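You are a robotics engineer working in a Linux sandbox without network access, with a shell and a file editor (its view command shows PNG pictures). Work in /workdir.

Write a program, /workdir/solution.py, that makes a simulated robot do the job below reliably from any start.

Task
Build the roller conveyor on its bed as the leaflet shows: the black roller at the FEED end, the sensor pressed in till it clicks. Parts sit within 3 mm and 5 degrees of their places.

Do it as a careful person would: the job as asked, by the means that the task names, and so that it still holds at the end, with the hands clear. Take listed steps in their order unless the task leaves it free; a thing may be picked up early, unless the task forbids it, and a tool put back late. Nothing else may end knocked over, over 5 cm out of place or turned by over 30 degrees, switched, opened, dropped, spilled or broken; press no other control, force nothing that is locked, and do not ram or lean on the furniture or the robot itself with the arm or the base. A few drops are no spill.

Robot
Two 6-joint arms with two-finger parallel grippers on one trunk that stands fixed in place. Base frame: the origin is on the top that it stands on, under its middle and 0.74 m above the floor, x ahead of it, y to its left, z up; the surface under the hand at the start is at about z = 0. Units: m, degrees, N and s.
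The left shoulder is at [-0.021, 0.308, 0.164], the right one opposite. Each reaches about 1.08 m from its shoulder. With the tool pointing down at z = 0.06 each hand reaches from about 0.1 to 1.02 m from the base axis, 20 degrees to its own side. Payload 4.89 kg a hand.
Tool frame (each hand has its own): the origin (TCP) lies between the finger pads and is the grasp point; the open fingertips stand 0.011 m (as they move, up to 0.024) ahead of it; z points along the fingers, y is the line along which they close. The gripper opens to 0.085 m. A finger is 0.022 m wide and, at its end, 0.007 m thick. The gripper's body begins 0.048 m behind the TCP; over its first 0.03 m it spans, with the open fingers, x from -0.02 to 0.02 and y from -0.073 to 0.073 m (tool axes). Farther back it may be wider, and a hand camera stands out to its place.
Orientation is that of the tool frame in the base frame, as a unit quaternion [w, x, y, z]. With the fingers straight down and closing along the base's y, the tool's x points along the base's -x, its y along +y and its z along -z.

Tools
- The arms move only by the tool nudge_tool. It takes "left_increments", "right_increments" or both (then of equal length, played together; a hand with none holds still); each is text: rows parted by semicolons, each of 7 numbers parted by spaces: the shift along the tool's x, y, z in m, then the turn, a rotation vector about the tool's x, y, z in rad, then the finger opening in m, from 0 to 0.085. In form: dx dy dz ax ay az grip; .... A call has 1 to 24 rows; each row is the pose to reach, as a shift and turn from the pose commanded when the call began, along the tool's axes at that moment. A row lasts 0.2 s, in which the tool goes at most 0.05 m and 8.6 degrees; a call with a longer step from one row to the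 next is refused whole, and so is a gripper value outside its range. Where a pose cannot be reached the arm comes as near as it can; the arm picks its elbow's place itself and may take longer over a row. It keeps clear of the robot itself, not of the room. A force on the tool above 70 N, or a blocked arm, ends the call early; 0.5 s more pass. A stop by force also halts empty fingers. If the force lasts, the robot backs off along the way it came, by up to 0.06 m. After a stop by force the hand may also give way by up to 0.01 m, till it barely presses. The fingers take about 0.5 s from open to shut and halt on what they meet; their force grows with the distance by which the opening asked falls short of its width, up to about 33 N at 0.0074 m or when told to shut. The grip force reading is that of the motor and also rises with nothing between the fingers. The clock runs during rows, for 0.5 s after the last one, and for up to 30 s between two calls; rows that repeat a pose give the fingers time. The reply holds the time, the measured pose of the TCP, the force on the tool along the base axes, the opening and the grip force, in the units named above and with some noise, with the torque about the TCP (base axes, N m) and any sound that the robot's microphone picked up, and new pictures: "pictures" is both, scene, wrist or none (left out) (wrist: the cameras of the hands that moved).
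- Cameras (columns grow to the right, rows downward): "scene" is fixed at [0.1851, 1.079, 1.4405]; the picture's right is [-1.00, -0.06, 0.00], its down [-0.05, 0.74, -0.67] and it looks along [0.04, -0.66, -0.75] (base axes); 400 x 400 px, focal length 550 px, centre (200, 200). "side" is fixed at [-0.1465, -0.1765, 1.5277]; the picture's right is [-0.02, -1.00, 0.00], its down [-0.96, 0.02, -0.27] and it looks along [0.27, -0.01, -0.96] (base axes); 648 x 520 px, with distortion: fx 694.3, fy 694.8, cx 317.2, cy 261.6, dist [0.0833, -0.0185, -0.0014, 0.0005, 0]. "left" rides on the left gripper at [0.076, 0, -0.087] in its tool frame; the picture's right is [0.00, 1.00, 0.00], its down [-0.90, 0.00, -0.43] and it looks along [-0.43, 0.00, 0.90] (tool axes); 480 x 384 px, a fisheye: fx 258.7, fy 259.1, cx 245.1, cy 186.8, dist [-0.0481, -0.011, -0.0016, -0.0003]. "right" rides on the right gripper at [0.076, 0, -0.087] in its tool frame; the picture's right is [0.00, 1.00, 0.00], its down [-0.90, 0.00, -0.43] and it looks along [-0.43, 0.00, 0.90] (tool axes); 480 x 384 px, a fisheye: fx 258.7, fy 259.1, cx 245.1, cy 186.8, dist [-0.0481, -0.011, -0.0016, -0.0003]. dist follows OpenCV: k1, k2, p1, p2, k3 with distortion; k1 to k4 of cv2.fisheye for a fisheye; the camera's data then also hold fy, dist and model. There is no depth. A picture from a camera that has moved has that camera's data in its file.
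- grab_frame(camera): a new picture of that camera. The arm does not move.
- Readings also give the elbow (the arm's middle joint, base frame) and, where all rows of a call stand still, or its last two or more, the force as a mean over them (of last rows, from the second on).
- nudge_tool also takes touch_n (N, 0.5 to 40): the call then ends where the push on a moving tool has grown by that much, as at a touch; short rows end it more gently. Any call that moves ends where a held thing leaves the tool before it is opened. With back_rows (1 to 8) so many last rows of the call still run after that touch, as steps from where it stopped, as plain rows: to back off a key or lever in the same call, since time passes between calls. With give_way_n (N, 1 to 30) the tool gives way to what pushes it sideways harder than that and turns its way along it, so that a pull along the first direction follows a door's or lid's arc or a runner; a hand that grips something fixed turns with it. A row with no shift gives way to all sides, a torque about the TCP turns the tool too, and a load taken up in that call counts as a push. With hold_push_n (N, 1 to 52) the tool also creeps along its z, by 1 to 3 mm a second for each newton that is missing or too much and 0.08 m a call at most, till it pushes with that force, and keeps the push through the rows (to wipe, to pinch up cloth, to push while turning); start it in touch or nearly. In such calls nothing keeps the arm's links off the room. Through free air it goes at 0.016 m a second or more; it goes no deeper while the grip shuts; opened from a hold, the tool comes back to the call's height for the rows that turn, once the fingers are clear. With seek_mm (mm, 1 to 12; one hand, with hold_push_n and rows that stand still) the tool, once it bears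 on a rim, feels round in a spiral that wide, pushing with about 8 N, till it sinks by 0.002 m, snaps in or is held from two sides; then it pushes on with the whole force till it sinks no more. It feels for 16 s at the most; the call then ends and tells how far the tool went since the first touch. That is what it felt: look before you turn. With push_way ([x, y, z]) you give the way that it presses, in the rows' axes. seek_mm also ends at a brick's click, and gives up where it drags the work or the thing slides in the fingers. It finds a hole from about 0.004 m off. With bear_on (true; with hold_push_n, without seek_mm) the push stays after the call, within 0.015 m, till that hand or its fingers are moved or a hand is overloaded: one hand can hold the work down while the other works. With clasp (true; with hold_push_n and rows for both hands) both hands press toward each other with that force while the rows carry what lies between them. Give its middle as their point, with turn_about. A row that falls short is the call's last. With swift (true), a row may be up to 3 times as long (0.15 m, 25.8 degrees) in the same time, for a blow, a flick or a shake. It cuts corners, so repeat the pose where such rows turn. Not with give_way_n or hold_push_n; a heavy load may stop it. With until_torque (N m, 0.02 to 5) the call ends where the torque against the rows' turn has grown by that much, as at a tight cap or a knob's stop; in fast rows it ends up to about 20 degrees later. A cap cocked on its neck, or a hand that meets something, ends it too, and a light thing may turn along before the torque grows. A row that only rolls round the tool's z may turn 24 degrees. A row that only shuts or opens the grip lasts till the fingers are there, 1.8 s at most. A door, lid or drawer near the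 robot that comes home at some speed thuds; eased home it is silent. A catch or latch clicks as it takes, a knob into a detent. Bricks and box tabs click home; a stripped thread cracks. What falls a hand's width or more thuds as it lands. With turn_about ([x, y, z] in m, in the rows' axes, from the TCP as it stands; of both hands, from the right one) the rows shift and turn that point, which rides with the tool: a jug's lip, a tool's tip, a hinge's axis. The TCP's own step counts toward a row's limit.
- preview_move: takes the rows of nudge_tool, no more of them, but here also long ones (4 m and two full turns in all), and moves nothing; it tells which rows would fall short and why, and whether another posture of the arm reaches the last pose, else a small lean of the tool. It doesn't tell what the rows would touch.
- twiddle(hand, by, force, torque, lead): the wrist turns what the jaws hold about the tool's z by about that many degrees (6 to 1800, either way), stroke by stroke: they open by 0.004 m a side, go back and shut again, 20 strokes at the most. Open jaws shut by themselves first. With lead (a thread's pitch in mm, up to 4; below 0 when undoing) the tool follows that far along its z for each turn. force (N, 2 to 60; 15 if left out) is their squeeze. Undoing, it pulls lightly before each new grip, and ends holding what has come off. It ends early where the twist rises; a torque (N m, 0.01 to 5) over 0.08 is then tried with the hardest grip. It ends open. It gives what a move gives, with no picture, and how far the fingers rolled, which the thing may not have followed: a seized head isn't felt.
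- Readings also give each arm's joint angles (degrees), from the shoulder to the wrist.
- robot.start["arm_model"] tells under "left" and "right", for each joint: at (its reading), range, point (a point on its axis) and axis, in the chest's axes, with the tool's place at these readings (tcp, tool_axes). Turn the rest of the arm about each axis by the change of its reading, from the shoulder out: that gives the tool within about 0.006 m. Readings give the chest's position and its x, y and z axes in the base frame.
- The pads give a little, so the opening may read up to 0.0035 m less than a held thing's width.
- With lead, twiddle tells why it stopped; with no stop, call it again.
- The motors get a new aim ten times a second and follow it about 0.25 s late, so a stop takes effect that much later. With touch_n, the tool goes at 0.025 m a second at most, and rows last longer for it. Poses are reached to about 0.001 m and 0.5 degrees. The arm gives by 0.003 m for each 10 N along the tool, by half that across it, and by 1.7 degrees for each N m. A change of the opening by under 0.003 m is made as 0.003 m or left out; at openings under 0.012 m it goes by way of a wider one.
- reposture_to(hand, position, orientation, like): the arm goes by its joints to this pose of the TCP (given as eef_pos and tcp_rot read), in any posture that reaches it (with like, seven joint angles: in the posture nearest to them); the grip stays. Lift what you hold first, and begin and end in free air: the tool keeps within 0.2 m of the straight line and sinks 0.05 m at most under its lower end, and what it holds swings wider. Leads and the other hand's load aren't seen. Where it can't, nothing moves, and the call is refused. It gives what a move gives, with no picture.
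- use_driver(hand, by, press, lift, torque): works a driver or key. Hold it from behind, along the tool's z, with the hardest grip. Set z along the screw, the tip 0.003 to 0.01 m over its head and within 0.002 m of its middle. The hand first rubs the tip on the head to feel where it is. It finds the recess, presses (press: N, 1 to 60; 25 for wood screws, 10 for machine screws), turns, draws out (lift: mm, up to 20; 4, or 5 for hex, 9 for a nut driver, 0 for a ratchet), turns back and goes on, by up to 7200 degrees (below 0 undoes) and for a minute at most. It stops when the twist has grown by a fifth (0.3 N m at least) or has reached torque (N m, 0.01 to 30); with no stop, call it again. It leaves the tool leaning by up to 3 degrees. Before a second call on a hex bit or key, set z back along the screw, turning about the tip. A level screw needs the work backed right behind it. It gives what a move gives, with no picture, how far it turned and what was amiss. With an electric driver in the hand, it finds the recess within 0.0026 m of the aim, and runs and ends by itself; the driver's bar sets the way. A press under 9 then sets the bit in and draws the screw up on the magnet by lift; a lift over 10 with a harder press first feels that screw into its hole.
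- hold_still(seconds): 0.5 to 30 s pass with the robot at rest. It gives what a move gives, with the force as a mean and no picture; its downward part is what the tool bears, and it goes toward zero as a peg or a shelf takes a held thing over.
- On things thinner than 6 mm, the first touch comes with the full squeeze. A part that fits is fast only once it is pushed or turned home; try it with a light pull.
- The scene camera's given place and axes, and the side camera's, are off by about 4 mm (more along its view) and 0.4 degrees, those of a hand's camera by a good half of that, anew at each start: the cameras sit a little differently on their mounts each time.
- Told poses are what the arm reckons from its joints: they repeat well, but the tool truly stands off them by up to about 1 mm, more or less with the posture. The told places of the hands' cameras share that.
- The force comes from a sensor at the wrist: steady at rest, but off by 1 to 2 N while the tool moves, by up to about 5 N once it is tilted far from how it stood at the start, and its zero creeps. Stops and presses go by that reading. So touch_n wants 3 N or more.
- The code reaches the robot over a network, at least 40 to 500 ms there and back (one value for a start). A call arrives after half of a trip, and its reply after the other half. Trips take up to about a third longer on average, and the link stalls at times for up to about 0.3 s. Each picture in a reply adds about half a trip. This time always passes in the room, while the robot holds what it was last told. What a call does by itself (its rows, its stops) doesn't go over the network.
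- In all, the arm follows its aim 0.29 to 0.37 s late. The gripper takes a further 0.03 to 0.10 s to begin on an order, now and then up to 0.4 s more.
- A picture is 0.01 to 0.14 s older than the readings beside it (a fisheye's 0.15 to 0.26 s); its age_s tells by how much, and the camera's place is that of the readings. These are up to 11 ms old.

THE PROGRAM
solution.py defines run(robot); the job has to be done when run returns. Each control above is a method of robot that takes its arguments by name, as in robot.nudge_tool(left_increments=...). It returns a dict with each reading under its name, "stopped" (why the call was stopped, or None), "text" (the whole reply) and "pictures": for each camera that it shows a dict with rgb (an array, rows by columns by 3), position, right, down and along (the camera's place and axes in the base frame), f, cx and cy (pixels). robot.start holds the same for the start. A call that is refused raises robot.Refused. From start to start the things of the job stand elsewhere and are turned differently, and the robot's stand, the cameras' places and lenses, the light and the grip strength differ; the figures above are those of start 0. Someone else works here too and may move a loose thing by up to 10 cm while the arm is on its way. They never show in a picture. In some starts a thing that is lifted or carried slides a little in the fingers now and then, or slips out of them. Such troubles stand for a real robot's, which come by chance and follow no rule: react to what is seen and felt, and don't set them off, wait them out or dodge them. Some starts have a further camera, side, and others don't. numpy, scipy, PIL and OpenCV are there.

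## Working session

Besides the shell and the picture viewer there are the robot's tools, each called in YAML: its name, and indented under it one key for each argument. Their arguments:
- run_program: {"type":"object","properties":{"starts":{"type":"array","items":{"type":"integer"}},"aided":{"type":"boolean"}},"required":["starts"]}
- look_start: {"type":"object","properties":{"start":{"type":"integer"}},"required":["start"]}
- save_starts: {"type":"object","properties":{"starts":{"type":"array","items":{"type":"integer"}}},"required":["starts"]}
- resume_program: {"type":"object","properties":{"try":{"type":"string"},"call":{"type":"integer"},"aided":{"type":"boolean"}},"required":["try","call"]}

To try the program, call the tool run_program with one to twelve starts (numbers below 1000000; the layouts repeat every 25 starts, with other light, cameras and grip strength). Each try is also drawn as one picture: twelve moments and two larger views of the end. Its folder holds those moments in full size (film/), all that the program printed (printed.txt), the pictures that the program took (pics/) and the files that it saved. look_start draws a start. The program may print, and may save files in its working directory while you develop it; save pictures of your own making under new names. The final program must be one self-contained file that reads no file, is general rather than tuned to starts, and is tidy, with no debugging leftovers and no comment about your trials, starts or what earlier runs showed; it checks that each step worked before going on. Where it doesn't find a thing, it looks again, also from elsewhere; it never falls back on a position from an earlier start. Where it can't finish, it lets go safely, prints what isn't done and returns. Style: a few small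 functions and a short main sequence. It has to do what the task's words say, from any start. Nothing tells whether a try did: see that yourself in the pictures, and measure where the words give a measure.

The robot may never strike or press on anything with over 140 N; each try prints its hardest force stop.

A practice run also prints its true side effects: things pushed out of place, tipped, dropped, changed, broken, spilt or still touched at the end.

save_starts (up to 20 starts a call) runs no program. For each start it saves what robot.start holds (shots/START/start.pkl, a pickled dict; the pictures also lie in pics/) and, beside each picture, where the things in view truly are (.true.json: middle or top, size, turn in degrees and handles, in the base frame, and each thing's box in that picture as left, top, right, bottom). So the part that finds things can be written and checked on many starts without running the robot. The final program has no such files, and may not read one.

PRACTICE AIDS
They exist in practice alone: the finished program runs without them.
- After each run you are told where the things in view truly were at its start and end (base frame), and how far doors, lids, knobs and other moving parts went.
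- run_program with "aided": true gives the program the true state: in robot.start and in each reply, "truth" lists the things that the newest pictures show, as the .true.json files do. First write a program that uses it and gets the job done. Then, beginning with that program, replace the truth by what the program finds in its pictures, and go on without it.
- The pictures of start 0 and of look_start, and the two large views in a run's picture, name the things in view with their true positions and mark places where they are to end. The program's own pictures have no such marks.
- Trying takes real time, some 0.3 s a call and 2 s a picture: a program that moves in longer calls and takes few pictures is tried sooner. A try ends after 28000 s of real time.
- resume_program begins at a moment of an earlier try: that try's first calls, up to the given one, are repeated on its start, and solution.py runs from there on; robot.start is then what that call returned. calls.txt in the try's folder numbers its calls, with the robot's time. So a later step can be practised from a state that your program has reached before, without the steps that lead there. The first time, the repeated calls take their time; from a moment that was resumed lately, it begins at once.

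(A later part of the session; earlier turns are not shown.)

```bash
cd /workdir && cat src/a_*.py src/b_*.py src/c_*.py
```

```text
"""Builds the roller conveyor on its bed, in the leaflet's order.

The hand cameras find and measure every part with its 3-D model. Each part is picked, measured
again in the fingers, lowered into its seat under a force guard, released and checked.
Lengths are in metres unless a table says millimetres; poses are 4 x 4 matrices.
"""
import bisect
import functools
import itertools
from dataclasses import dataclass, field

import cv2
import numpy as np
from scipy.spatial.transform import Rotation

MM = 0.001
UP = np.array([0.0, 0.0, 1.0])


class Setback(Exception):
    """A step did not work out; the part in hand is looked for and tried again."""


def log(*args):  # dev
    print(*[round(float(a), 4) if isinstance(a, (float, np.floating)) else a for a in args], flush=True)  # dev


def show(pose_a, pose_b):  # dev
    return np.round(offset(pose_a, pose_b) * [1000, 1000, 1000, 57.3, 57.3, 57.3], 1).tolist()  # dev


# ---------------------------------------------------------------- geometry

def shift(x=0.0, y=0.0, z=0.0):
    pose = np.eye(4)
    pose[:3, 3] = x, y, z
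    return pose


def twist(vector):
    """The pose for a shift and a rotation vector."""
    pose = shift(*vector[:3])
    pose[:3, :3] = Rotation.from_rotvec(vector[3:]).as_matrix()
    return pose


def turn(axis, degrees):
    return twist(np.radians(degrees) * np.eye(6)["xyz".index(axis) + 3])


def inverse(pose):
    back = np.eye(4)
    back[:3, :3] = pose[:3, :3].T
    back[:3, 3] = -pose[:3, :3].T @ pose[:3, 3]
    return back


def offset(start, goal):
    """Shift and rotation vector from one pose to another, in the first one's axes."""
    step = inverse(start) @ goal
    return np.r_[step[:3, 3], Rotation.from_matrix(step[:3, :3]).as_rotvec()]


def apply(pose, points):
    return np.asarray(points) @ pose[:3, :3].T + pose[:3, 3]


def unit(vectors):
    return vectors / (np.linalg.norm(vectors, axis=-1, keepdims=True) + 1e-12)


def lean(pose):
    """Degrees between a tool's fingers and straight down."""
    return np.degrees(np.arccos(np.clip(-pose[2, 2], -1, 1)))


def heading_of(pose):
    """Degrees from the base's x axis to the pose's, seen from above."""
    return np.degrees(np.arctan2(pose[1, 0], pose[0, 0]))


def pose_error(start, goal):
    """Distance in metres and angle in degrees between two poses."""
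    step = offset(start, goal)
    return np.linalg.norm(step[:3]), np.degrees(np.linalg.norm(step[3:]))


class Solids:
    """A set of boxes, each with a pose, half sizes and a rounding radius added all round."""

    def __init__(self, poses=(), halves=(), radii=()):
        self.poses = np.reshape(poses, (-1, 4, 4))
        self.halves = np.reshape(halves, (-1, 3))
        self.radii = np.reshape(radii, -1)

    def __add__(self, other):
        return Solids(np.concatenate([self.poses, other.poses]),
                      np.concatenate([self.halves, other.halves]),
                      np.concatenate([self.radii, other.radii]))

    def __iter__(self):
        return zip(self.poses, self.halves, self.radii)

    def at(self, pose):
        return Solids(pose @ self.poses, self.halves, self.radii)

    def grown(self, margin):
        return Solids(self.poses, self.halves, self.radii + margin)

    def distance(self, points):
        """Signed distance from each point to the nearest solid."""
        nearest = np.full(np.shape(points)[:-1], 1.0)
        for solid in self:
            nearest = np.minimum(nearest, box_distance(points, *solid))
        return nearest

    def gap(self, clouds, room, enough=0.04):
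        """For each cloud of spheres with radii room, its gap to the solids, as far as it is under enough."""
        low, high = clouds.min(1) - room.max() - enough, clouds.max(1) + room.max() + enough
        extent = np.einsum("nij,nj->ni", np.abs(self.poses[:, :3, :3]), self.halves) + self.radii[:, None]
        middles = self.poses[:, :3, 3]
        close = np.all(((middles + extent)[:, None] > low) & ((middles - extent)[:, None] < high), axis=2)
        gaps = np.full(len(clouds), enough)
        for solid, rows in zip(self, close):
            if rows.any():
                gaps[rows] = np.minimum(gaps[rows], (box_distance(clouds[rows], *solid) - room).min(1))
        return gaps

    def above(self, height):
        """The solids whose middles are higher than that."""
        keep = self.poses[:, 2, 3] > height
        return Solids(self.poses[keep], self.halves[keep], self.radii[keep])

    def hides(self, eye, points):
        """Whether a solid stands between the eye and each point."""
        hidden = np.zeros(len(points), bool)
        rays, middles = unit(points - eye), self.poses[:, :3, 3] - eye
        bounds = np.linalg.norm(self.halves, axis=1) + self.radii * 1.8
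        aimed = np.sum(middles ** 2, axis=1)[:, None] - np.maximum(middles @ rays.T, 0) ** 2 < bounds[:, None] ** 2
        for (pose, half, radius), rows in zip(self, aimed):
            if rows.any():
                start, way = (points[rows] - pose[:3, 3]) @ pose[:3, :3], (eye - points[rows]) @ pose[:3, :3] + 1e-12
                hidden[rows] |= (passes_rod(start, way, half[0], radius - 0.3 * MM) if radius > half[1:].max()
                                 else passes_box(start, way, half + radius - 0.15 * MM))
        return hidden

    def skin(self, spacing):
        """Points on the faces of the boxes, and the rounding radius of each."""
        points, radii = [], []
        for pose, half, radius in self:
            ticks = [np.linspace(-h, h, int(np.ceil(2 * h / spacing)) + 1) for h in half]
            lattice = np.stack(np.meshgrid(*ticks), -1).reshape(-1, 3)
            lattice = lattice[np.any(np.abs(lattice) > half - 1e-9, axis=1)]
            points.append(apply(pose, lattice))
            radii.append(np.full(len(lattice), radius))
        return np.concatenate(points), np.concatenate(radii)

    def shell(self, spacing):
        """Points on the outside of the solids."""
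        points = []
        for pose, half, radius in self:
            box = Solids([pose], [half + [radius / 2, radius, radius] if radius > 0 else half + radius], [0])
            local = apply(inverse(pose), box.skin(spacing)[0])
            if radius > 0:
                local[:, 1:] *= radius / np.maximum(np.hypot(*local[:, 1:].T), radius)[:, None]
            points.append(apply(pose, local))
        return np.concatenate(points)


def box_distance(points, pose, half, radius):
    x, y, z = (np.abs(points @ pose[:3, k] - pose[:3, 3] @ pose[:3, k]) - half[k] for k in range(3))
    outside = np.sqrt(np.maximum(x, 0) ** 2 + np.maximum(y, 0) ** 2 + np.maximum(z, 0) ** 2)
    return outside + np.minimum(np.maximum(np.maximum(x, y), z), 0) - radius


def passes_box(start, way, half):
    """Whether the segments from start along way cut a box round the origin."""
    one, two = ((-half - start) / way).T, ((half - start) / way).T
    return functools.reduce(np.maximum, np.minimum(one, two), 0) < functools.reduce(np.minimum, np.maximum(one, two), 1)


def passes_rod(start, way, half_length, radius):
    """Whether the segments from start along way cut a rod that lies on the x axis."""
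    square = np.sum(way[:, 1:] ** 2, axis=1)
    middle = -np.sum(start[:, 1:] * way[:, 1:], axis=1) / square
    miss = np.sum((start[:, 1:] + middle[:, None] * way[:, 1:]) ** 2, axis=1)
    half_chord = np.sqrt(np.maximum(radius ** 2 - miss, 0) / square)
    ends = (np.array([[-1], [1]]) * (half_length + radius / 2) - start[:, 0]) / way[:, 0]
    enter = np.maximum(np.maximum(middle - half_chord, ends.min(0)), 0)
    return enter < np.minimum(np.minimum(middle + half_chord, ends.max(0)), 1)


def blocks(*spans):
    """Boxes from (x0, x1, y0, y1, z0, z1) in millimetres."""
    spans = np.sort(np.reshape(spans, (-1, 3, 2)) * MM, axis=2)
    return Solids([shift(*middle) for middle in spans.mean(2)],
                  np.diff(spans, axis=2) / 2, np.zeros(len(spans)))


def rod(start, end, radius):
    """A capsule between two points."""
    start, end = np.asarray(start, float), np.asarray(end, float)
    along = unit(end - start)
    across = unit(np.cross(along, np.eye(3)[np.argmin(np.abs(along))]))
    pose = shift(*(start + end) / 2)
    pose[:3, :3] = np.c_[along, across, np.cross(along, across)]
    return Solids([pose], [np.linalg.norm(end - start) / 2, 0, 0], [radius])


def joined(solids):
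    return sum(solids, Solids())
from c_arm import *


# ---------------------------------------------------------------- the parts (tables in millimetres)

CELL = 3 * MM
HOLDER_HEIGHT = 18 * MM


@dataclass(eq=False)
class Kind:
    """A sort of part: its shape, how it can lie, and where it can be pinched."""
    name: str
    colour: str
    solids: Solids
    rests: list         # poses in which it lies on the table, each with the height to look for it at
    twins: list = ()    # turns after which it fits its seat just as well
    pinches: list = ()  # point between the pads, closing axis, width, depths past the point, and cost
    entry: float = 0.0  # how far it slides into its seat
    marks: Solids = None
    lookalikes: list = ()  # turns about its middle after which it looks much the same from afar

    @property
    def length(self):
        return np.ptp(self.core, axis=0).max()

    @property
    def least_share(self):
        """How much of its surface must show its colour; fixtures and grey parts are told by their edges."""
        return 0.0 if self.marks else 0.25 if self.colour in ("silver", "white") else 0.6

    def edges(self):
        """Points along the outer edges of its boxes, and the piece of edge that each stands for."""
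        solids = self.solids + (self.marks or Solids())
        spacing = np.clip(solids.halves.max() / 30, 1.5 * MM, 6 * MM)
        points, ways = [np.zeros((0, 3))], [np.zeros((0, 3))]
        for (pose, half, radius), axis in itertools.product(solids, range(3)):
            count = int(max(2 * half[axis] / spacing, min(half[axis] / MM, 5)) + 0.5) * (radius == 0)
            along, one, two = np.roll(np.eye(3), -axis, axis=0)
            line = np.outer((np.arange(count) + 0.5) / max(count, 1) * 2 - 1, along * half * 0.95)
            for a, b in itertools.product((-1, 1), repeat=2):
                edge = line + (a * one + b * two) * half
                filled = sum(solids.distance(apply(pose, edge + (c * one + d * two) * 0.2 * MM)) < 0
                             for c, d in itertools.product((-1, 1), repeat=2))
                points.append(apply(pose, edge[filled == 1]))
                ways.append(np.tile(pose[:3, axis] * 2 * half[axis] / max(count, 1), (len(points[-1]), 1)))
        return np.concatenate(points), np.concatenate(ways)

    def outline(self, eye):
        """Its edges, together with the contours of its round bodies as seen from an eye."""
        lines = [self.edges]
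        for pose, half, radius in self.solids:
            if radius:
                points, ways = rod_contour(apply(inverse(pose), eye), half[0] + radius / 2, radius)
                lines.append((apply(pose, points), ways @ pose[:3, :3].T))
        return [np.concatenate(column) for column in zip(*lines)]

    def core(self):
        """Points just under its surface."""
        points = self.solids.grown(-1.5 * MM).shell(np.clip(self.solids.halves.max() / 15, 3 * MM, 8 * MM))
        return points[self.solids.distance(points) < -MM]

    def section(self, pose, height):
        """A template of its cut at a height: positive on the part, negative in a band round it."""
        points = level_grid(np.linalg.norm(apply(pose, self.core)[:, :2], axis=1).max() + 0.015, height)
        distance = self.solids.at(pose).distance(points)
        inside = np.clip(0.5 - distance / CELL, 0, 1)
        band = (distance > 1.5 * MM) & (distance < 11 * MM)
        return np.float32(inside / inside.sum() - band / band.sum())

    def grasps(self):
        """Each way to hold it: a cost, the tool's pose in the part's axes, and the width."""
        headings = {"x": turn("z", 90), "y": np.eye(4), "z": turn("x", 90)}
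        return [(cost + 0.25 * rank, shift(*np.multiply(point, MM)) @ headings[axis] @ turn("y", angle) @ flip
                 @ shift(z=depth * MM - fingertip(width * MM)), width * MM)
                for point, axis, width, depths, cost in self.pinches for rank, depth in enumerate(depths)
                for angle in range(0, 360, 15) for flip in HALF_TURN]

    def templates(self):
        """For each way to lie: the pose, and a template for each of some heights."""
        return [(pose, {height * MM: self.section(pose, height * MM)}) for pose, height in self.rests]


def level_grid(reach, height):
    """A square of points round the z axis, rows along y and columns along x."""
    size = int(reach / CELL)
    y, x = np.mgrid[-size:size + 1, -size:size + 1] * CELL
    return np.stack([x, y, np.full_like(x, height)], -1)


def rod_contour(eye, half_length, radius):
    """The two sides and the two rims of a cylinder on the x axis, in pieces of 2 mm."""
    facing = np.arctan2(eye[2], eye[1])
    spread = np.arccos(min(radius / np.hypot(*eye[1:]), 1))
    stations = np.arange(MM - half_length, half_length, 2 * MM)
    rim = np.arange(0, 2 * np.pi, 2 * MM / radius)
    angles = np.r_[np.repeat([facing - spread, facing + spread], len(stations)), rim, rim]
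    x = np.r_[stations, stations, np.repeat([-half_length, half_length], len(rim))]
    ways = np.c_[0 * x, -np.sin(angles), np.cos(angles)]
    ways[:2 * len(stations)] = 1, 0, 0
    return np.c_[x, radius * np.cos(angles), radius * np.sin(angles)], ways * 2 * MM


def socket(x, y, half_x, half_y, low, high, wall):
    """Four walls round a hole."""
    return blocks(*[span for s in (-1, 1) for span in (
        (x + s * half_x, x + s * (half_x - wall), y - half_y, y + half_y, low, high),
        (x - half_x + wall, x + half_x - wall, y + s * half_y, y + s * (half_y - wall), low, high))])


def cylinder(half_length, radius):
    """A capsule along x that stands for a cylinder: half of each round end counts toward its length."""
    return Solids([np.eye(4)], [(half_length - radius / 2) * MM, 0, 0], [radius * MM])


def lying(axis, degrees, lift):
    return shift(z=lift * MM) @ turn(axis, degrees)


NOTCHES = (-100, -60, -20, 20, 60, 100)
HALF_TURN = [np.eye(4), turn("z", 180)]
SOCKETS = (joined(socket(x, y, 14, 9, 12, 24, 3) for x in (-90, 90) for y in (-40, 40))
           + joined(socket(40, y, 13, 9, 12, 24, 3) for y in (-68, 68)) + socket(145, 0, 11, 24, 12, 24, 3))
BED = Kind("bed", "black", SOCKETS, [(np.eye(4), 20)], marks=blocks((-160, 160, -85, 85, 0, 12)))

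TEETH = list(itertools.pairwise((-131.5, *NOTCHES, 131.5)))
FRAME = Kind(
    "side frame", "blue",
    blocks((-128, 128, -5, 5, 14, 36), (-100, -80, -5, 5, 0, 14), (80, 100, -5, 5, 0, 14),
           *[(a + 3.5, b - 3.5, -5, 5, 36, 47) for a, b in TEETH],
           *[(max(a + 5.5, -128) - 2 * (a < -130), b - 5.5 + 2 * (b > 130), -5, 5, 47, 50) for a, b in TEETH],
           (-120.5, -115.5, -2.5, 2.5, 50, 62), (115.5, 120.5, -2.5, 2.5, 50, 62)),
    rests=[(shift(z=8 * MM), 42), (lying("x", 90, 5), 8)], twins=HALF_TURN, entry=12 * MM,
    pinches=[((x, 0, 36), "y", 10, (24, 14, 6), abs(x) / 30) for x in (0, -40, 40, -80, 80)]
    + [((x, 0, 32), "z", 36, (3, 1), 0) for x in (-60, 60)])

ROLLER_SHAPE = cylinder(32.8, 12) + cylinder(44.7, 2.5)
BLACK_ROLLER, SILVER_ROLLER = (Kind(
    f"{colour} roller", colour, ROLLER_SHAPE, rests=[(shift(z=15 * MM), 15)], twins=HALF_TURN, entry=13 * MM,
    pinches=[((0, 0, 0), "y", 24, (9, 6, 3, 0), 0)] + [((x, 0, 0), "y", 24, (5, 1), 1) for x in (-14, 14)])
    for colour in ("black", "silver"))

RAIL = Kind(
    "guide rail", "yellow",
    blocks((-112, 112, -6, 6, 0, 16)) + joined(socket(x, 0, 8, 6, 0, 16, 2.75) for x in (-118, 118)),
    rests=[(np.eye(4), 13), (lying("x", 90, 6), 10)], twins=HALF_TURN, entry=12 * MM,
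    pinches=[((x, 0, 8), "y", 12, (5, 2, -1), abs(x) / 30) for x in (0, -40, 40, -80, 80)]
    + [((x, 0, 8), "z", 16, (4, 1), abs(x) / 60) for x in (-60, 60, -90, 90)],
    lookalikes=[turn("x", 90)])

END_STOP = Kind(
    "end stop", "red", blocks((-6, 6, -28, 28, 16, 72), (-6, 6, -20, 20, 0, 16)),
    rests=[(shift(z=8 * MM), 70), (lying("x", 90, 28), 54), (lying("y", 90, 6), 10)],
    twins=HALF_TURN, entry=12 * MM,
    pinches=[((0, 0, 58), "x", 12, (20, 12, 6), 0)] + [((0, 0, z), "y", 56, (4, 2), 2) for z in (48, 58)])

ARCH = Kind(
    "sensor arch", "orange",
    blocks((-9, 9, -73, -63, 0, 100), (-9, 9, 63, 73, 0, 100), (-16, 16, -73, 73, 100, 108))
    + socket(0, 0, 16, 16, 108, 116, 3.5),
    rests=[(shift(z=2 * MM), 107), (lying("y", 90, 14), 18)], twins=HALF_TURN, entry=12 * MM,
    pinches=[((0, 0, 108), "x", 32, (10, 5), 0)] + [((0, y, 104), "x", 32, (9,), 1) for y in (-40, 40)]
    + [((0, y, z), "y", 10, (8, 4), 2) for y in (-68, 68) for z in (60, 72, 82)])

SENSOR = Kind(
    "sensor", "white", blocks((-12, 12, -12, 12, -15, 15)),
    rests=[(lying("y", 90, 12), 21)], twins=[turn("z", angle) for angle in (0, 90, 180, 270)], entry=8 * MM,
    pinches=[((0, 0, z), axis, 24, (8, 4, 0), (z - 2) / 20) for z in (2, 5.5, 8) for axis in "xy"],
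    lookalikes=[turn("x", 90), turn("y", 90)])

SHEET = turn("x", 62)
PRINTS = blocks((35, 165, 10, 82, -4, 4), (-150, -50, 28, 72, -4, 4), (-185, -120, 112, 145, -4, 4),
                (-98, -48, 112, 150, -4, 4), (15, 80, 112, 145, -4, 4), (102, 175, 98, 118, -4, 4)).at(SHEET)
LEAFLET = Kind("leaflet", "ink", blocks((-210, 210, 0, 300, -3, 0)).at(SHEET), [],
               marks=blocks((35, 165, 10, 82, 0, 0.5)).at(SHEET))


def leaflet_templates():
    """The pictures on the lower part of the sheet, and the paper between them."""
    grids = [level_grid(0.24, height * MM) for height in (6, 20, 35, 50, 65, 80, 95, 110, 125, 145)]
    sheet = np.array([np.abs(LEAFLET.solids.distance(points)) < CELL for points in grids])
    ink = sheet & np.array([PRINTS.distance(points) < 0 for points in grids])
    weights = np.float32(ink / ink.sum() - (sheet & ~ink) / (sheet & ~ink).sum())
    return [(np.eye(4), {points[0, 0, 2]: template for points, template in zip(grids, weights)})]


LEAFLET.templates = leaflet_templates()
from a_geometry import *


# ---------------------------------------------------------------- the arms

UPPER_ARM, FOREARM, SIDE_STEP, WRIST, HAND = 0.425, 0.392, 0.134, 0.1, 0.242
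WIDE_OPEN = 0.085
MAST = (rod((-0.005, 0, 0.1), (-0.18, 0, 0.78), 0.03) + rod((0, 0, 0), (0, 0, 0.06), 0.05)
        + blocks((-90, 85, -35, 35, 45, 90), (-260, -50, -110, 110, 780, 960)))
# A posture is: heading, shoulder, elbow, the tool's pitch and side tilt, and its roll.
POSTURE_RANGE = np.radians([[-160, -90, 14, -100, -72, -166], [160, 105, 158, 100, 72, 166]])
LINK_RADII = np.array([0.06, 0.06, 0.05, 0.06, 0.038, 0.04, 0.04, 0.04])
LINK_BEADS = (3, 4, 14, 6, 14, 5, 5, 6)


def fingertip(opening):
    """How far the fingertips stand ahead of the TCP."""
    swing = 0.0376 - (WIDE_OPEN - opening) / 2
    return np.sqrt(0.05715 ** 2 - swing ** 2) - 0.0325


def finger_solids(opening):
    face, tip = opening / 2 / MM, fingertip(opening) / MM
    return blocks(*[span for s in (-1, 1) for span in (
        (-11, 11, s * face, s * (face + 7), tip - 38, tip),
        (-8, 8, s * (face + 7), s * (face + 13.5), tip - 38, tip - 6))])


def hand_solids(opening):
    """The gripper behind its fingers: linkage, palm, the camera and the box opposite it."""
    face, tip = opening / 2 / MM, fingertip(opening) / MM
    spans = [span for s in (-1, 1) for span in (
        (-19.5, 19.5, s * face, s * (face + 16), -48, tip - 38),
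        (-15, 15, s * (face + 16), s * (face + 38), -48, tip - 42),
        (-15, 15, s * 42, s * max(66, face + 34), -92, -34))]
    return blocks(*spans, (-20, 20, -42, 42, -98, -48), (-56, -31, -17, 17, -120, -81),
                  (37, 98, -15, 15, -126, -98), (62, 98, -15, 15, -98, -81))


@functools.cache
def hand_points(opening):
    """Points on the gripper, and the room that each needs."""
    fingers = finger_solids(opening).skin(0.0075)[0]
    body = hand_solids(opening).skin(0.022)[0]
    return np.r_[fingers, body], np.r_[np.zeros(len(fingers)), np.full(len(body), 0.004)]


class Linkage:
    """Kinematics and outline of one arm, kept to its elbow-up, wrist-out postures."""

    def __init__(self, shoulder):
        self.shoulder = np.array(shoulder)
        self.mirror = np.sign(shoulder[1])
        self.foot = rod(self.shoulder * [1, 1, 0], self.shoulder * [1, 1, 0.2], 0.076)

    def forward(self, postures):
        """Tool poses, and the two ends of each link's capsule."""
        heading, lift, bend, pitch, tilt, roll = np.atleast_2d(postures).T[..., None]
        out = np.cos(heading) * [1, 0, 0] + np.sin(heading) * [0, 1, 0]
        side = self.mirror * np.cross(out, UP)
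        upper = np.sin(lift) * out + np.cos(lift) * UP
        fore = np.sin(lift + bend) * out + np.cos(lift + bend) * UP
        ahead = np.cos(pitch) * out - np.sin(pitch) * UP
        z = np.cos(tilt) * self.mirror * np.cross(ahead, side) + np.sin(tilt) * side
        x = -np.cos(roll) * ahead + np.sin(roll) * np.cross(z, ahead)
        root = self.shoulder + 0 * out
        elbow = root + UPPER_ARM * upper
        wrist = elbow + FOREARM * fore
        knuckle = wrist + SIDE_STEP * side
        hub = knuckle + WRIST * ahead
        tools = np.tile(np.eye(4), (len(z), 1, 1))
        tools[:, :3] = np.stack([x, np.cross(z, x), z, hub + HAND * z], -1)
        links = np.array([
            (root - 0.1 * UP, root + 0.02 * UP),
            (root + 0.038 * side, root + 0.158 * side),
            (root + 0.138 * side, root + 0.138 * side + 0.4 * upper),
            (elbow - 0.012 * side, elbow + 0.147 * side),
            (elbow + 0.007 * side, wrist + 0.007 * side),
            (wrist - 0.013 * side, knuckle - 0.007 * side),
            (knuckle - 0.01 * ahead, hub + 0.01 * ahead),
            (hub - 0.02 * z, hub + 0.12 * z)])
        return tools, links

    def tool(self, posture):
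        return self.forward(posture)[0][0]

    def solve(self, tool, strict=True):
        """The posture that puts the tool at a pose; if strict, None where it is out of range."""
        x, z = tool[:3, 0], tool[:3, 2]
        hub = tool[:3, 3] - HAND * z - self.shoulder
        radius = np.hypot(*hub[:2])
        if strict and radius < SIDE_STEP + 0.015:
            return None
        heading = np.arctan2(hub[1], hub[0]) + self.mirror * np.arcsin(min(SIDE_STEP / radius, 1))
        out = np.array([np.cos(heading), np.sin(heading), 0])
        pitch = np.arctan2(-z @ out, -z[2])
        ahead = np.cos(pitch) * out - np.sin(pitch) * UP
        wrist = hub - WRIST * ahead
        reach, height = wrist @ out, wrist[2]
        cosine = (reach ** 2 + height ** 2 - UPPER_ARM ** 2 - FOREARM ** 2) / (2 * UPPER_ARM * FOREARM)
        bend = np.arccos(np.clip(cosine, -1, 1))
        lift = np.arctan2(reach, height) - np.arctan2(FOREARM * np.sin(bend),
                                                      UPPER_ARM + FOREARM * np.cos(bend))
        tilt = np.arcsin(np.clip(self.mirror * z @ np.cross(out, UP), -1, 1))
        roll = np.arctan2(x @ np.cross(z, ahead), -x @ ahead)
        posture = np.array([heading, lift, bend, pitch, tilt, roll])
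        within = np.all((POSTURE_RANGE[0] < posture) & (posture < POSTURE_RANGE[1]))
        return posture if within or not strict else None

    def solids(self, posture, opening):
        tools, links = self.forward(posture)
        return (joined(rod(*ends[:, 0], radius) for ends, radius in zip(links, LINK_RADII))
                + self.foot + (hand_solids(opening) + finger_solids(opening)).at(tools[0]))

    def self_gap(self, links, beads, hand, room):
        """For each posture, the gap from the wrist and hand to the rest of the arm, and to where its shoulder flips."""
        first = sum(LINK_BEADS[:5])
        points = np.concatenate([beads[:, first:], hand], axis=1)
        room = np.r_[np.repeat(LINK_RADII, LINK_BEADS)[first:], room]
        out = self.mirror * np.cross(UP, unit(links[1, 1] - links[1, 0]))
        reach = np.sum((links[-1, 0] - self.shoulder) * out, axis=1)
        gap = np.minimum((self.foot.distance(points) - room).min(1), reach - 0.05)
        for index in (0, 1, 2, 4):
            skip = sum(LINK_BEADS[5:7]) if index == 4 else 0
            start, end = links[index][:, :, None]
            way, rest = end - start, points[:, skip:] - start
            share = np.clip(np.sum(rest * way, -1) / np.sum(way * way, -1), 0, 1)
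            distance = np.linalg.norm(rest - share[..., None] * way, axis=-1)
            gap = np.minimum(gap, (distance - room[skip:]).min(1) - LINK_RADII[index])
        return gap


def link_beads(links):
    """Sphere centres strung along the links, for each posture."""
    return np.concatenate([np.linspace(*ends, count, axis=1) for ends, count in zip(links, LINK_BEADS)], axis=1)
```

```bash
cd /workdir && cat src/d_*.py src/e_*.py
```

```text
from c_arm import *


LINK_FLOOR = 0.04   # the links stay this high, clear of the parts' holders
ARM_MARGIN = 0.016  # the robot keeps its arms this much farther apart than it keeps an arm from itself


class Slipped(Setback):
    """The part left the fingers."""


def between(start, goal, count):
    """Poses along the straight way from one pose to another, without the first."""
    step = offset(start, goal)
    return [start @ twist(step * k / count) for k in range(1, count + 1)]


def densify(waypoints):
    """Postures along straight joint moves through the waypoints."""
    legs = [np.linspace(a, b, int(np.abs((b - a) * [1.6, 1.6, 1.2, 0.8, 0.8, 0.4]).max() / 0.035) + 2)[1:]
            for a, b in itertools.pairwise(waypoints)]
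    return np.concatenate([waypoints[:1], *legs])


def rows_along(tools, stride=0.04):
    """Poses along a path, spaced for the robot's rows and eased at both ends."""
    errors = np.array([pose_error(a, b) for a, b in itertools.pairwise(tools)])
    clock = np.r_[0, np.cumsum(np.maximum(errors[:, 0] / stride, errors[:, 1] / 7.5) + 1e-6)]
    pace = np.ones(int(np.ceil(clock[-1])) + 2)
    pace[[0, -1]] = 0.5
    rows = []
    for time in np.cumsum(pace) / pace.sum() * clock[-1]:
        k = min(np.searchsorted(clock, time), len(clock) - 1) - 1
        share = (time - clock[k]) / (clock[k + 1] - clock[k])
        rows.append(tools[k] @ twist(offset(tools[k], tools[k + 1]) * share))
    return rows


class Arm(Linkage):
    """One arm: its readings, its moves and its camera."""

    def __init__(self, robot, side):
        super().__init__(np.add(robot.start["arm_model"][side]["point"][0], robot.start["chest position"]))
        self.robot, self.side = robot, side
        self.other = None
        self.grip = WIDE_OPEN
        self.load, self.held, self.origin = None, 0.0, None
        self.sounds = []
        self.camera_error = np.eye(4)
        self.white = np.median(robot.start["pictures"][side]["rgb"][40:200, 120:360], axis=(0, 1)) * 1.2
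        self.read(robot.start)
        self.mount = inverse(self.pose) @ told_pose(robot.start["pictures"][side])

    def read(self, reply):
        w, x, y, z = reply[self.side + "_tcp_rot"]
        self.pose = shift(*reply[self.side + "_eef_pos"])
        self.pose[:3, :3] = Rotation.from_quat([x, y, z, w]).as_matrix()
        self.opening = reply[self.side + "_grip_width"]
        self.force = np.array(reply[self.side + "_ft_force"])
        self.torque = np.array(reply[self.side + "_wrist_torque"])
        self.sounds += [line for line in reply["text"].split("\n") if line.startswith("heard")]

    @property
    def posture(self):
        return self.solve(self.pose, strict=False)

    @property
    def lost_load(self):
        return self.load is not None and self.opening < self.held - 0.004

    def body(self, posture=None):
        posture = self.posture if posture is None else posture
        return self.solids(posture, self.opening)

    def rows(self, poses):
        """The poses as the robot's rows; past half a turn the rotation vectors run on without a jump."""
        steps = np.array([offset(self.pose, pose) for pose in poses])
        for last, step in itertools.pairwise(steps[:, 3:]):
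            step[:] = min(step, step - 2 * np.pi * unit(step), key=lambda vector: np.linalg.norm(vector - last))
        return {self.side + "_increments": ";".join(" ".join(f"{v:.5f}" for v in (*step, self.grip)) for step in steps)}

    def nudge(self, poses, **guards):
        """One call of the robot; tells why it stopped early, or None."""
        reply = self.robot.nudge_tool(**self.rows(poses), **guards)
        self.read(reply)
        self.other.read(reply)
        if reply["stopped"] and "as was asked" not in reply["stopped"]:  # dev
            log("    STOP", self.side, reply["stopped"][:200], self.pose[:3, 3], self.opening)  # dev
        for line in reply["text"].split("\n"):  # dev
            if "heard" in line or "leant" in line or "struck" in line or "out of reach" in line:  # dev
                log("    NOTE", line)  # dev
        for arm in self, self.other:
            if arm.lost_load:
                raise Slipped(f"the {arm.load.kind.name} slipped out of the fingers")
        return reply["stopped"]

    def follow(self, poses, **guards):
        """Runs through the poses and settles; tells why it stopped early, or None."""
        poses = [*poses, poses[-1], poses[-1]]
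        size = int(np.ceil(len(poses) / np.ceil(len(poses) / 24)))
        for first in range(0, len(poses), size):
            batch = poses[first:first + size]
            stopped = self.nudge(batch, **guards)
            if stopped:
                return stopped
            if pose_error(self.pose, batch[-1])[0] > 0.012:
                return "fell short"
            if first + size < len(poses):
                self.pose = batch[-1]
        return None

    def glide(self, goal, stride=0.025, **guards):
        """A straight move."""
        return self.follow(rows_along([self.pose, goal], stride), **guards)

    def press(self, force, **guards):
        """Bears straight down with a force."""
        return self.nudge([self.pose] * 8, hold_push_n=force, push_way=(-self.pose[2, :3]).tolist(), **guards)

        self.grip = float(np.clip(opening, 0, WIDE_OPEN))
        self.follow([self.pose] * 2)

    def objection(self, poses):
        """Asks the robot whether it would follow a path from where it stands; tells why not, or None."""
        picks = np.unique(np.linspace(0, len(poses) - 1, 24).round().astype(int))
        try:
            text = self.robot.preview_move(**self.rows([poses[k] for k in picks]))["text"]
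        except self.robot.Refused as refusal:
            return str(refusal)
        if "fall short" in text:  # dev
            log("    preview:", text[:160])  # dev
        return text if "fall short" in text else None

    def gaps(self, postures, obstacles, opening, load=None, other=None):
        """For each posture, the gaps to the robot itself, with the other arm's body if given, and to the obstacles."""
        tools, links = self.forward(postures)
        points, room = hand_points(round(opening, 3))
        if load is not None:
            extra, extra_room = load.skin(0.02)
            points, room = np.r_[points, extra], np.r_[room, extra_room]
        hand = points @ tools[:, :3, :3].transpose(0, 2, 1) + tools[:, None, :3, 3]
        beads, first = link_beads(links), LINK_BEADS[0]
        radii = np.repeat(LINK_RADII, LINK_BEADS)[first:]
        robot = MAST + (other or Solids()).grown(ARM_MARGIN)
        own, free = self.self_gap(links, beads, hand, room), (beads[:, first:, 2] - radii).min(1) - LINK_FLOOR
        for points, room in (beads[:, first:], radii), (hand, room):
            own, free = np.minimum(own, robot.gap(points, room)), np.minimum(free, obstacles.gap(points, room))
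        return own, free

    def raised(self, tool, height, way):
        """The posture with the tool drawn along a way until it is at that height, or None."""
        rise = max(height - tool[2, 3], 0) / max(way[2], 0.5)
        return self.solve(shift(*way * rise) @ tool)

    def detours(self, start, end, heights):
        """Lists of postures to pass on the way from one to another, the lowest and plainest first."""
        tools = self.forward([start, end])[0]
        if pose_error(*tools)[0] < 0.09:
            yield []
        ends = [[self.raised(tool, height, way) for height in heights for way in (UP, -tool[:3, 2])] for tool in tools]
        ends = [[posture for posture in above if posture is not None] for above in ends]
        pairs = sorted(itertools.product(*map(enumerate, ends)), key=lambda pair: pair[0][0] + pair[1][0])
        yield from ([first, last] for (_, first), (_, last) in pairs)
        yield []
        random = np.random.default_rng(0)
        for scale in (0.15, 0.4, 0.8) * 70:
            via = np.clip((start + end) / 2 + random.normal(size=6) * [1, 0.7, 1, 1, 0.7, 2] * scale, *POSTURE_RANGE)
            first, last = ([above[random.integers(len(above))]] if above and random.random() < 0.8 else []
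                           for above in ends)
            yield [*first, via, *last]

    def paths(self, start, end, obstacles, opening, load, other):
        """Tool poses along clear ways between two postures; the margin asked for shrinks toward the ends."""
        if start is None or end is None:
            return
        own, free = self.gaps([start, end], obstacles, opening, load, other)
        if own[1] < 0.003 or free[1] < 0.004:
            log("    route: goal blocked", own[1], free[1])  # dev
            return
        heights = np.array([0.18, 0.28])
        if load is not None:
            hanging = max(-(load.shell(0.1) @ tool[2, :3]).min() for tool in self.forward([start, end])[0])
            heights = np.array([0.075, 0.11, 0.15, 0.25]) + max(hanging, 0.025)
        for vias in self.detours(start, end, heights):
            path = densify([start, *vias, end])
            tools = self.forward(path)[0]
            from_ends = [np.linalg.norm(tools[:, :2, 3] - tools[k, :2, 3], axis=1) * 0.25 - 0.004 for k in (0, -1)]
            needs = [np.minimum(np.minimum(gap[0] + from_ends[0], gap[1] + from_ends[1]), 0.022) for gap in (own, free)]
            if all(np.all(gap >= need[::stride]) for stride in (5, 1) for gap, need in
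                   zip(self.gaps(path[::stride], obstacles, opening, load, other), needs)):
                yield list(tools)
        log("    route: none", own, free, np.degrees(start).round(), np.degrees(end).round())  # dev

    def route(self, goal, obstacles, then=()):
        """A clear way to a goal that the robot would follow, and on to the poses in then; or None."""
        paths = self.paths(self.posture, self.solve(goal), obstacles, self.opening,
                           self.load and self.load.solids, self.other.body())
        for tools in itertools.islice(paths, 5):
            objection = self.objection([*rows_along(tools, 0.1), *then])
            if objection is None:
                return tools
            if "no clear posture" in objection:
                break
        return None

    def travel(self, goal, obstacles, then=()):
        """Goes to a pose round the obstacles; tells whether there was a way."""
        tools = self.route(goal, obstacles, then)
        if tools is None:
            return False
        stopped = self.follow(rows_along([self.pose, *tools[1:]], 0.028 if self.load else 0.04))
        if stopped:
            raise Setback(f"the {self.side} arm stopped on its way: {stopped}")
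        return True

    def aimed(self, eye, target, heading=0.0):
        """The tool pose that puts the camera at eye, facing a target, the fingers toward a heading."""
        along = unit(np.subtract(target, eye))
        right = unit(np.cross(turn("z", heading)[:3, 0], along))
        camera = shift(*eye)
        camera[:3, :3] = np.c_[right, np.cross(along, right), along]
        return camera @ inverse(self.mount)


def told_pose(picture):
    pose = shift(*picture["position"])
    pose[:3, :3] = Rotation.from_matrix(np.c_[picture["right"], picture["down"], picture["along"]]).as_matrix()
    return pose
from b_parts import *
from d_motion import *


# ---------------------------------------------------------------- seeing

def ramp(values, low, high):
    return np.clip((values - low) / (high - low), 0, 1)


class View:
    """A picture from a hand camera, with the pixels that the robot covers marked."""

    def __init__(self, picture, arm, blockers):
        self.arm, self.tool = arm, arm.pose
        self.centre = np.array([picture["cx"], picture["cy"]])
        self.focal = np.array([picture["f"], picture["fy"]])
        self.lens = np.r_[picture["dist"][3::-1], 1]
        self.image = cv2.GaussianBlur(picture["rgb"].astype(np.float32), (0, 0), 0.7)
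        self.clear = self.uncovered(blockers)
        self.evidence = {}

    @property
    def pose(self):
        return self.tool @ self.arm.mount @ self.arm.camera_error

    def uncovered(self, blockers):
        height, width = self.image.shape[:2]
        flat = (np.mgrid[1.5:height:4, 1.5:width:4][::-1].reshape(2, -1).T - self.centre) / self.focal
        table = np.linspace(0, 1.4, 50)
        angle = np.interp(np.hypot(*flat.T), table * np.polyval(self.lens, table ** 2), table)
        rays = np.c_[unit(flat) * np.sin(angle)[:, None], np.cos(angle)] @ self.pose[:3, :3].T
        eye = self.pose[:3, 3]
        ends = eye + rays * (eye[2] - 0.02) / np.maximum(-rays[:, 2:], 0.2)
        apart = [Solids(*solid) for solid in blockers if Solids(*solid).distance(eye) > 0.005]
        clear = (angle < 0.98) & ~joined(apart).hides(eye, ends)
        clear = cv2.erode(np.float32(clear).reshape(height // 4, -1), np.ones((3, 3)))
        return cv2.resize(clear, (width, height), interpolation=cv2.INTER_NEAREST)

    def project(self, points):
        """Pixels of points given in the camera's axes."""
        radius = np.hypot(points[..., 0], points[..., 1]) + 1e-9
        angle = np.minimum(np.arctan2(radius, points[..., 2]), 1.4)
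        scale = angle * np.polyval(self.lens, angle ** 2) / radius
        return points[..., :2] * scale[..., None] * self.focal + self.centre

    def pixels(self, points):
        return self.project(apply(inverse(self.pose), points))

    def shows(self, colour):
        """For each pixel, from 0 to 1, how much it looks like a part of that colour."""
        if colour not in self.evidence:
            self.evidence[colour] = np.float32(colour_evidence(self.image / self.arm.white, colour))
        return self.evidence[colour]


def sample(image, pixels):
    """Image values at a list or a table of pixels; zero outside."""
    if pixels.size == 0:
        return np.zeros(pixels.shape[:-1] + image.shape[2:])
    values = cv2.remap(image, np.float32(pixels if pixels.ndim == 3 else pixels[None]), None, cv2.INTER_LINEAR)
    return values if pixels.ndim == 3 else values[0]


HUES = {"blue": (229, 14, 0.3), "yellow": (49, 7, 0.4), "orange": (19, 7, 0.48), "red": (0, 7, 0.3)}


def colour_evidence(image, colour):
    hue, saturation, value = cv2.split(cv2.cvtColor(np.float32(image), cv2.COLOR_RGB2HSV))
    if colour in HUES:
        middle, width, palest = HUES[colour]
        off = np.abs((hue - middle + 180) % 360 - 180)
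        return ramp(off, width + 4, width) * ramp(saturation, palest, palest + 0.12)
    grey = ramp(saturation, 0.35, 0.15)
    return {"black": ramp(value, 0.6, 0.35) * ramp(saturation, 0.45, 0.25),
            "vivid": cv2.dilate(ramp(saturation, 0.56, 0.62), np.ones((7, 7))),
            "silver": grey * ramp(np.log(value + 0.01), -1.0, 0.7),
            "white": grey * ramp(np.log(value + 0.01), -0.4, 0.5),
            "ink": ramp(np.log(image.min(2) + 0.01), 0, -1.4)}[colour]


def find_edges(view, pixels, normals, reach, shiny):
    """How far along each normal the likeliest edge lies, and its contrast; on shiny parts hue counts most."""
    steps = np.arange(-reach - 1.5, reach + 1.51, 0.5)
    profile = sample(view.image, pixels[:, None] + steps[:, None] * normals[:, None])
    change = profile[:, 2:] - profile[:, :-2]
    if shiny:
        change = 2.5 * change - 2 * change.mean(2, keepdims=True)
    slope = np.linalg.norm(change, axis=2) / np.sqrt(profile[:, 1:-1].sum(2) + 30)
    before, peak, after = slope[:, :-2], slope[:, 1:-1], slope[:, 2:]
    steps = steps[2:-2]
    merit = np.minimum(peak, 1.5) * np.exp(-(steps / reach) ** 2) * (peak >= before) * (peak > after)
    best = np.arange(len(pixels)), merit.argmax(1)
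    bend = np.minimum(before[best] - 2 * peak[best] + after[best], -1e-6)
    return steps[best[1]] + np.clip(0.25 * (before[best] - after[best]) / bend, -0.5, 0.5), peak[best] * (merit[best] > 0)


def visible_edges(kind, view, in_camera, screens):
    """The edge points of a part that a view shows, and the piece of edge that each stands for."""
    eye = inverse(in_camera)[:3, 3]
    points, ways = kind.outline(eye)
    seen = sample(view.clear, view.project(apply(in_camera, points))) > 0.99
    seen &= np.abs(np.sum(unit(points - eye) * unit(ways), axis=1)) < 0.97
    points, ways = points[seen], ways[seen]
    screens = screens.at(inverse(view.pose @ in_camera)) + kind.solids + (kind.marks or Solids())
    seen = ~screens.hides(eye, points)
    return points[seen], ways[seen]


def fit_edges(kind, views, in_camera, spread, screens=Solids(), reaches=(6, 4, 3, 2, 1.5, 1.5)):
    """Finds the parameters for which in_camera(parameters, view) lays the part's edges on the pictures'.

    The parameters start at zero, give or take the spread. Returns them; the share of edges found, in which
    the few across a long part count as much as the many along it; and the pixels of edge found, less those missed.
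    """
    state, spread, shiny = np.zeros(len(spread)), np.asarray(spread), kind is SILVER_ROLLER
    for stage, reach in enumerate(reaches):
        if stage % 3 == 0:
            edges = [visible_edges(kind, view, in_camera(state, view), screens) for view in views]
        rows = []
        for view, (points, ways) in zip(views, edges):
            if len(points) > 5:
                pose = in_camera(state, view)
                pixels = view.project(apply(pose, points))
                tangents = (view.project(apply(pose, points + ways * 0.05)) - pixels) / 0.05
                normals = unit(tangents)[:, ::-1] * [1, -1]
                moved = np.array([apply(in_camera(state + step, view), points) for step in np.diag(spread) * 0.01])
                rows.append((np.sum((view.project(moved) - pixels) * normals, axis=2).T * 100,
                             *find_edges(view, pixels, normals, reach, shiny),
                             np.abs(unit(ways)[:, 0]) < 0.5, np.linalg.norm(tangents, axis=1)))
        if sum(len(row[0]) for row in rows) < 20:
            return state, 0.0, 0.0
        slopes, misses, contrasts, across, lengths = map(np.concatenate, zip(*rows))
        step = np.zeros(len(state))
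        for _ in range(4):
            weights = ramp(contrasts, 0.15, 0.8) / (1 + ((misses - slopes @ step) / (0.3 * reach)) ** 2) / reach ** 2
            step = np.linalg.solve(slopes.T * weights @ slopes + np.eye(len(state)),
                                   slopes.T * weights @ misses - state / spread)
        state = state + step * spread
    misses, sharp = np.abs(misses - slopes @ step), ramp(contrasts, 0.15, 0.45)
    found = (misses < 1) * sharp
    shares = [(found[group].sum() + found.mean()) / (group.sum() + 1) for group in (across, ~across)]
    fit_edges.last = misses, sharp, contrasts, lengths, across  # dev
    return state, np.sqrt(np.prod(shares)), lengths @ (sharp / (1 + (misses / 0.7) ** 2) - 0.3)


@dataclass(eq=False)
class Thing:
    """A part, or a fixture, where it was last seen."""
    kind: Kind
    pose: np.ndarray
    support: float = 0.0            # the share of its edges that the pictures bore out
    views: list = field(default_factory=list)
    evidence: float = 0.0           # and how many pixels of edge speak for it

    @property
    def solids(self):
        return (self.kind.solids + (self.kind.marks or Solids())).at(self.pose)

    @property
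    def middle(self):
        return apply(self.pose, self.kind.core.mean(0))

    @property
    def lowest(self):
        return apply(self.pose, self.kind.core)[:, 2].min() - 1.5 * MM

    @property
    def footing(self):
        """The holder that it must be lying on, if it is off the table."""
        return blocks((-60, 60, -60, 60, -10, min(self.lowest, HOLDER_HEIGHT) / MM - 1)).at(shift(*self.middle[:2]))


class Group:
    """Things that are fitted together, as one rigid part."""
    marks = None

    def __init__(self, things):
        self.things = things
        self.solids = joined(thing.solids for thing in things)
        self.core = np.array([thing.middle for thing in things])

    def outline(self, eye):
        lines = [(thing.pose, *thing.kind.outline(apply(inverse(thing.pose), eye))) for thing in self.things]
        return (np.concatenate([apply(pose, points) for pose, points, _ in lines]),
                np.concatenate([ways @ pose[:3, :3].T for pose, _, ways in lines]))


def plan_view(views, colour, points):
    """A colour's evidence on a level grid, averaged over the views that see each point."""
    total, weights = np.full(points.shape[:2], 0.002), np.full(points.shape[:2], 0.01)
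    for view in views:
        pixels, eye = view.pixels(points), view.pose[:3, 3]
        seen, evidence = sample(view.clear, pixels), sample(view.shows(colour), pixels)
        if colour in ("silver", "white"):
            seen *= 1 - sample(view.shows("vivid"), pixels)
            disc = cv2.getStructuringElement(cv2.MORPH_ELLIPSE, (13, 13))
            evidence = np.clip(3 * cv2.morphologyEx(np.maximum(evidence, seen < 0.9), cv2.MORPH_TOPHAT, disc), 0, 1)
        weight = seen * (eye[2] / np.linalg.norm(points - eye, axis=2)) ** 4 / eye[2]
        total += weight * evidence
        weights += weight
    return np.float32(total / weights)


def candidates(kind, views, area, lifts):
    """Poses within an area (x0, x1, y0, y1), so high off the table, at which templates match; the best first."""
    y, x = np.mgrid[area[2]:area[3]:CELL, area[0]:area[1]:CELL]
    found = []
    for (rest, templates), lift in itertools.product(kind.templates, lifts):
        plans = {height: plan_view(views, kind.colour, np.stack([x, y, np.full_like(x, height + lift)], -1))
                 for height in templates}
        size = len(next(iter(templates.values())))
        symmetric = all(np.allclose(t, t[::-1, ::-1], atol=1e-5) for t in templates.values())
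        yaws = np.arange(-110, -69, 4) if kind is LEAFLET else np.arange(0, 180 if symmetric else 360, 270 / size)
        best, best_yaw = np.zeros(x.shape, np.float32), np.zeros(x.shape)
        for yaw in yaws:
            spin = cv2.getRotationMatrix2D((size // 2, size // 2), -yaw, 1)
            match = sum(cv2.filter2D(plans[height], -1, cv2.warpAffine(template, spin, (size, size)),
                                     borderType=cv2.BORDER_REPLICATE) for height, template in templates.items())
            best_yaw[match > best] = yaw
            best = np.maximum(best, match)
        peaks = (best == cv2.dilate(best, np.ones((11, 11)))) & (best > 0.08)
        found += [(best[k], shift(x[k], y[k], lift) @ turn("z", best_yaw[k]) @ rest) for k in zip(*np.nonzero(peaks))]
    return sorted(found, key=lambda match: -match[0])


def refit(thing, views, screens=Solids(), spread=(0.005, 0.005, 0.003, 0.04, 0.04, 0.08), **options):
    """The thing with its pose fitted to the views."""
    pivot = shift(*thing.middle)
    rest = inverse(pivot) @ thing.pose
    state, support, evidence = fit_edges(
        thing.kind, views, lambda state, view: inverse(view.pose) @ pivot @ twist(state) @ rest, spread, screens, **options)
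    return Thing(thing.kind, pivot @ twist(state) @ rest, support, views, evidence)


def colour_share(thing, views, screens=Solids()):
    """How much of the thing's visible surface has its colour."""
    points = apply(thing.pose, thing.kind.core)
    values = []
    for view in views:
        pixels = view.pixels(points)
        seen = (sample(view.clear, pixels) > 0.99) & ~screens.hides(view.pose[:3, 3], points)
        values.extend(sample(view.shows(thing.kind.colour), pixels[seen]))
    return np.sum(values) / (len(values) + 5)


def nearest_views(views, point, count):
    """The closest views that have a clear sight of the point's surroundings."""
    around = point + 0.03 * np.array([[0, 0, 0], [1, 0, 0], [-1, 0, 0], [0, 1, 0], [0, -1, 0]])
    views = [view for view in views if sample(view.clear, view.pixels(around)).mean() > 0.3]
    return sorted(views, key=lambda view: np.linalg.norm(view.pose[:3, 3] - point))[:count]


def fit_askew(guess, views, screens):
    """The best fit of a thing that may lean on something, from starts that are tilted along it and across it."""
    points = apply(guess.pose, guess.kind.core) - guess.middle
    along = np.linalg.svd(points[:, :2], full_matrices=False)[2][0]
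    axes = shift(*guess.middle) @ turn("z", np.degrees(np.arctan2(along[1], along[0])))
    starts = [axes @ turn("y", pitch) @ turn("x", roll) @ inverse(axes) @ guess.pose
              for pitch in (0, -8, 8, -18, 18) for roll in ((0, -22, 22) if guess.kind.edges[0].size else (0,))]
    fits = [refit(Thing(guess.kind, pose), views, screens, (0.008, 0.008, 0.008, 0.1, 0.1, 0.1),
                  reaches=(12, 9, 7, 5, 3, 2, 1.5)) for pose in starts]
    return max(fits, key=lambda fit: fit.support + colour_share(fit, views, screens) / 2 - 10 * max(-fit.lowest, 0))


def is_known(thing, known, kin):
    """Whether it lies in known solids, or in each view right in front of a part of its kind."""
    points = apply(thing.pose, thing.kind.core)
    eyes = [view.pose[:3, 3] for view in thing.views]
    return (np.mean(known.distance(points) < 0) > 0.15
            or all(kin.hides(eye, eye + 3 * (points - eye)).mean() > 0.7 for eye in eyes))


def find(kind, count, views, area, known=Solids(), kin=Solids(), fallen=False):
    """Up to so many things of a kind that the views show apart from what is known, the surest first."""
    found, tries = [], 0
    for match, pose in candidates(kind, views, area, np.arange(0, 0.08, 0.013) if fallen else [0]):
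        guess = Thing(kind, pose)
        guess.views = nearest_views(views, guess.middle, 8)
        if is_known(guess, known, kin):
            continue
        thing = (fit_askew if fallen else refit)(guess, guess.views, known)
        share = colour_share(thing, thing.views, known)
        if thing.support > 0.35 and share > kind.least_share and not is_known(thing, known, kin):
            found.append((thing.support + (match if kind.colour in ("silver", "white") else share), thing))
        tries += 1
        if tries == count * len(kind.templates) + (8 if fallen else 4):
            break
    things = []
    for _, thing in sorted(found, key=lambda entry: -entry[0]):
        if all(other.solids.distance(apply(thing.pose, kind.core)).min() > 0 for other in things):
            things.append(thing)
    return things[:count]
```

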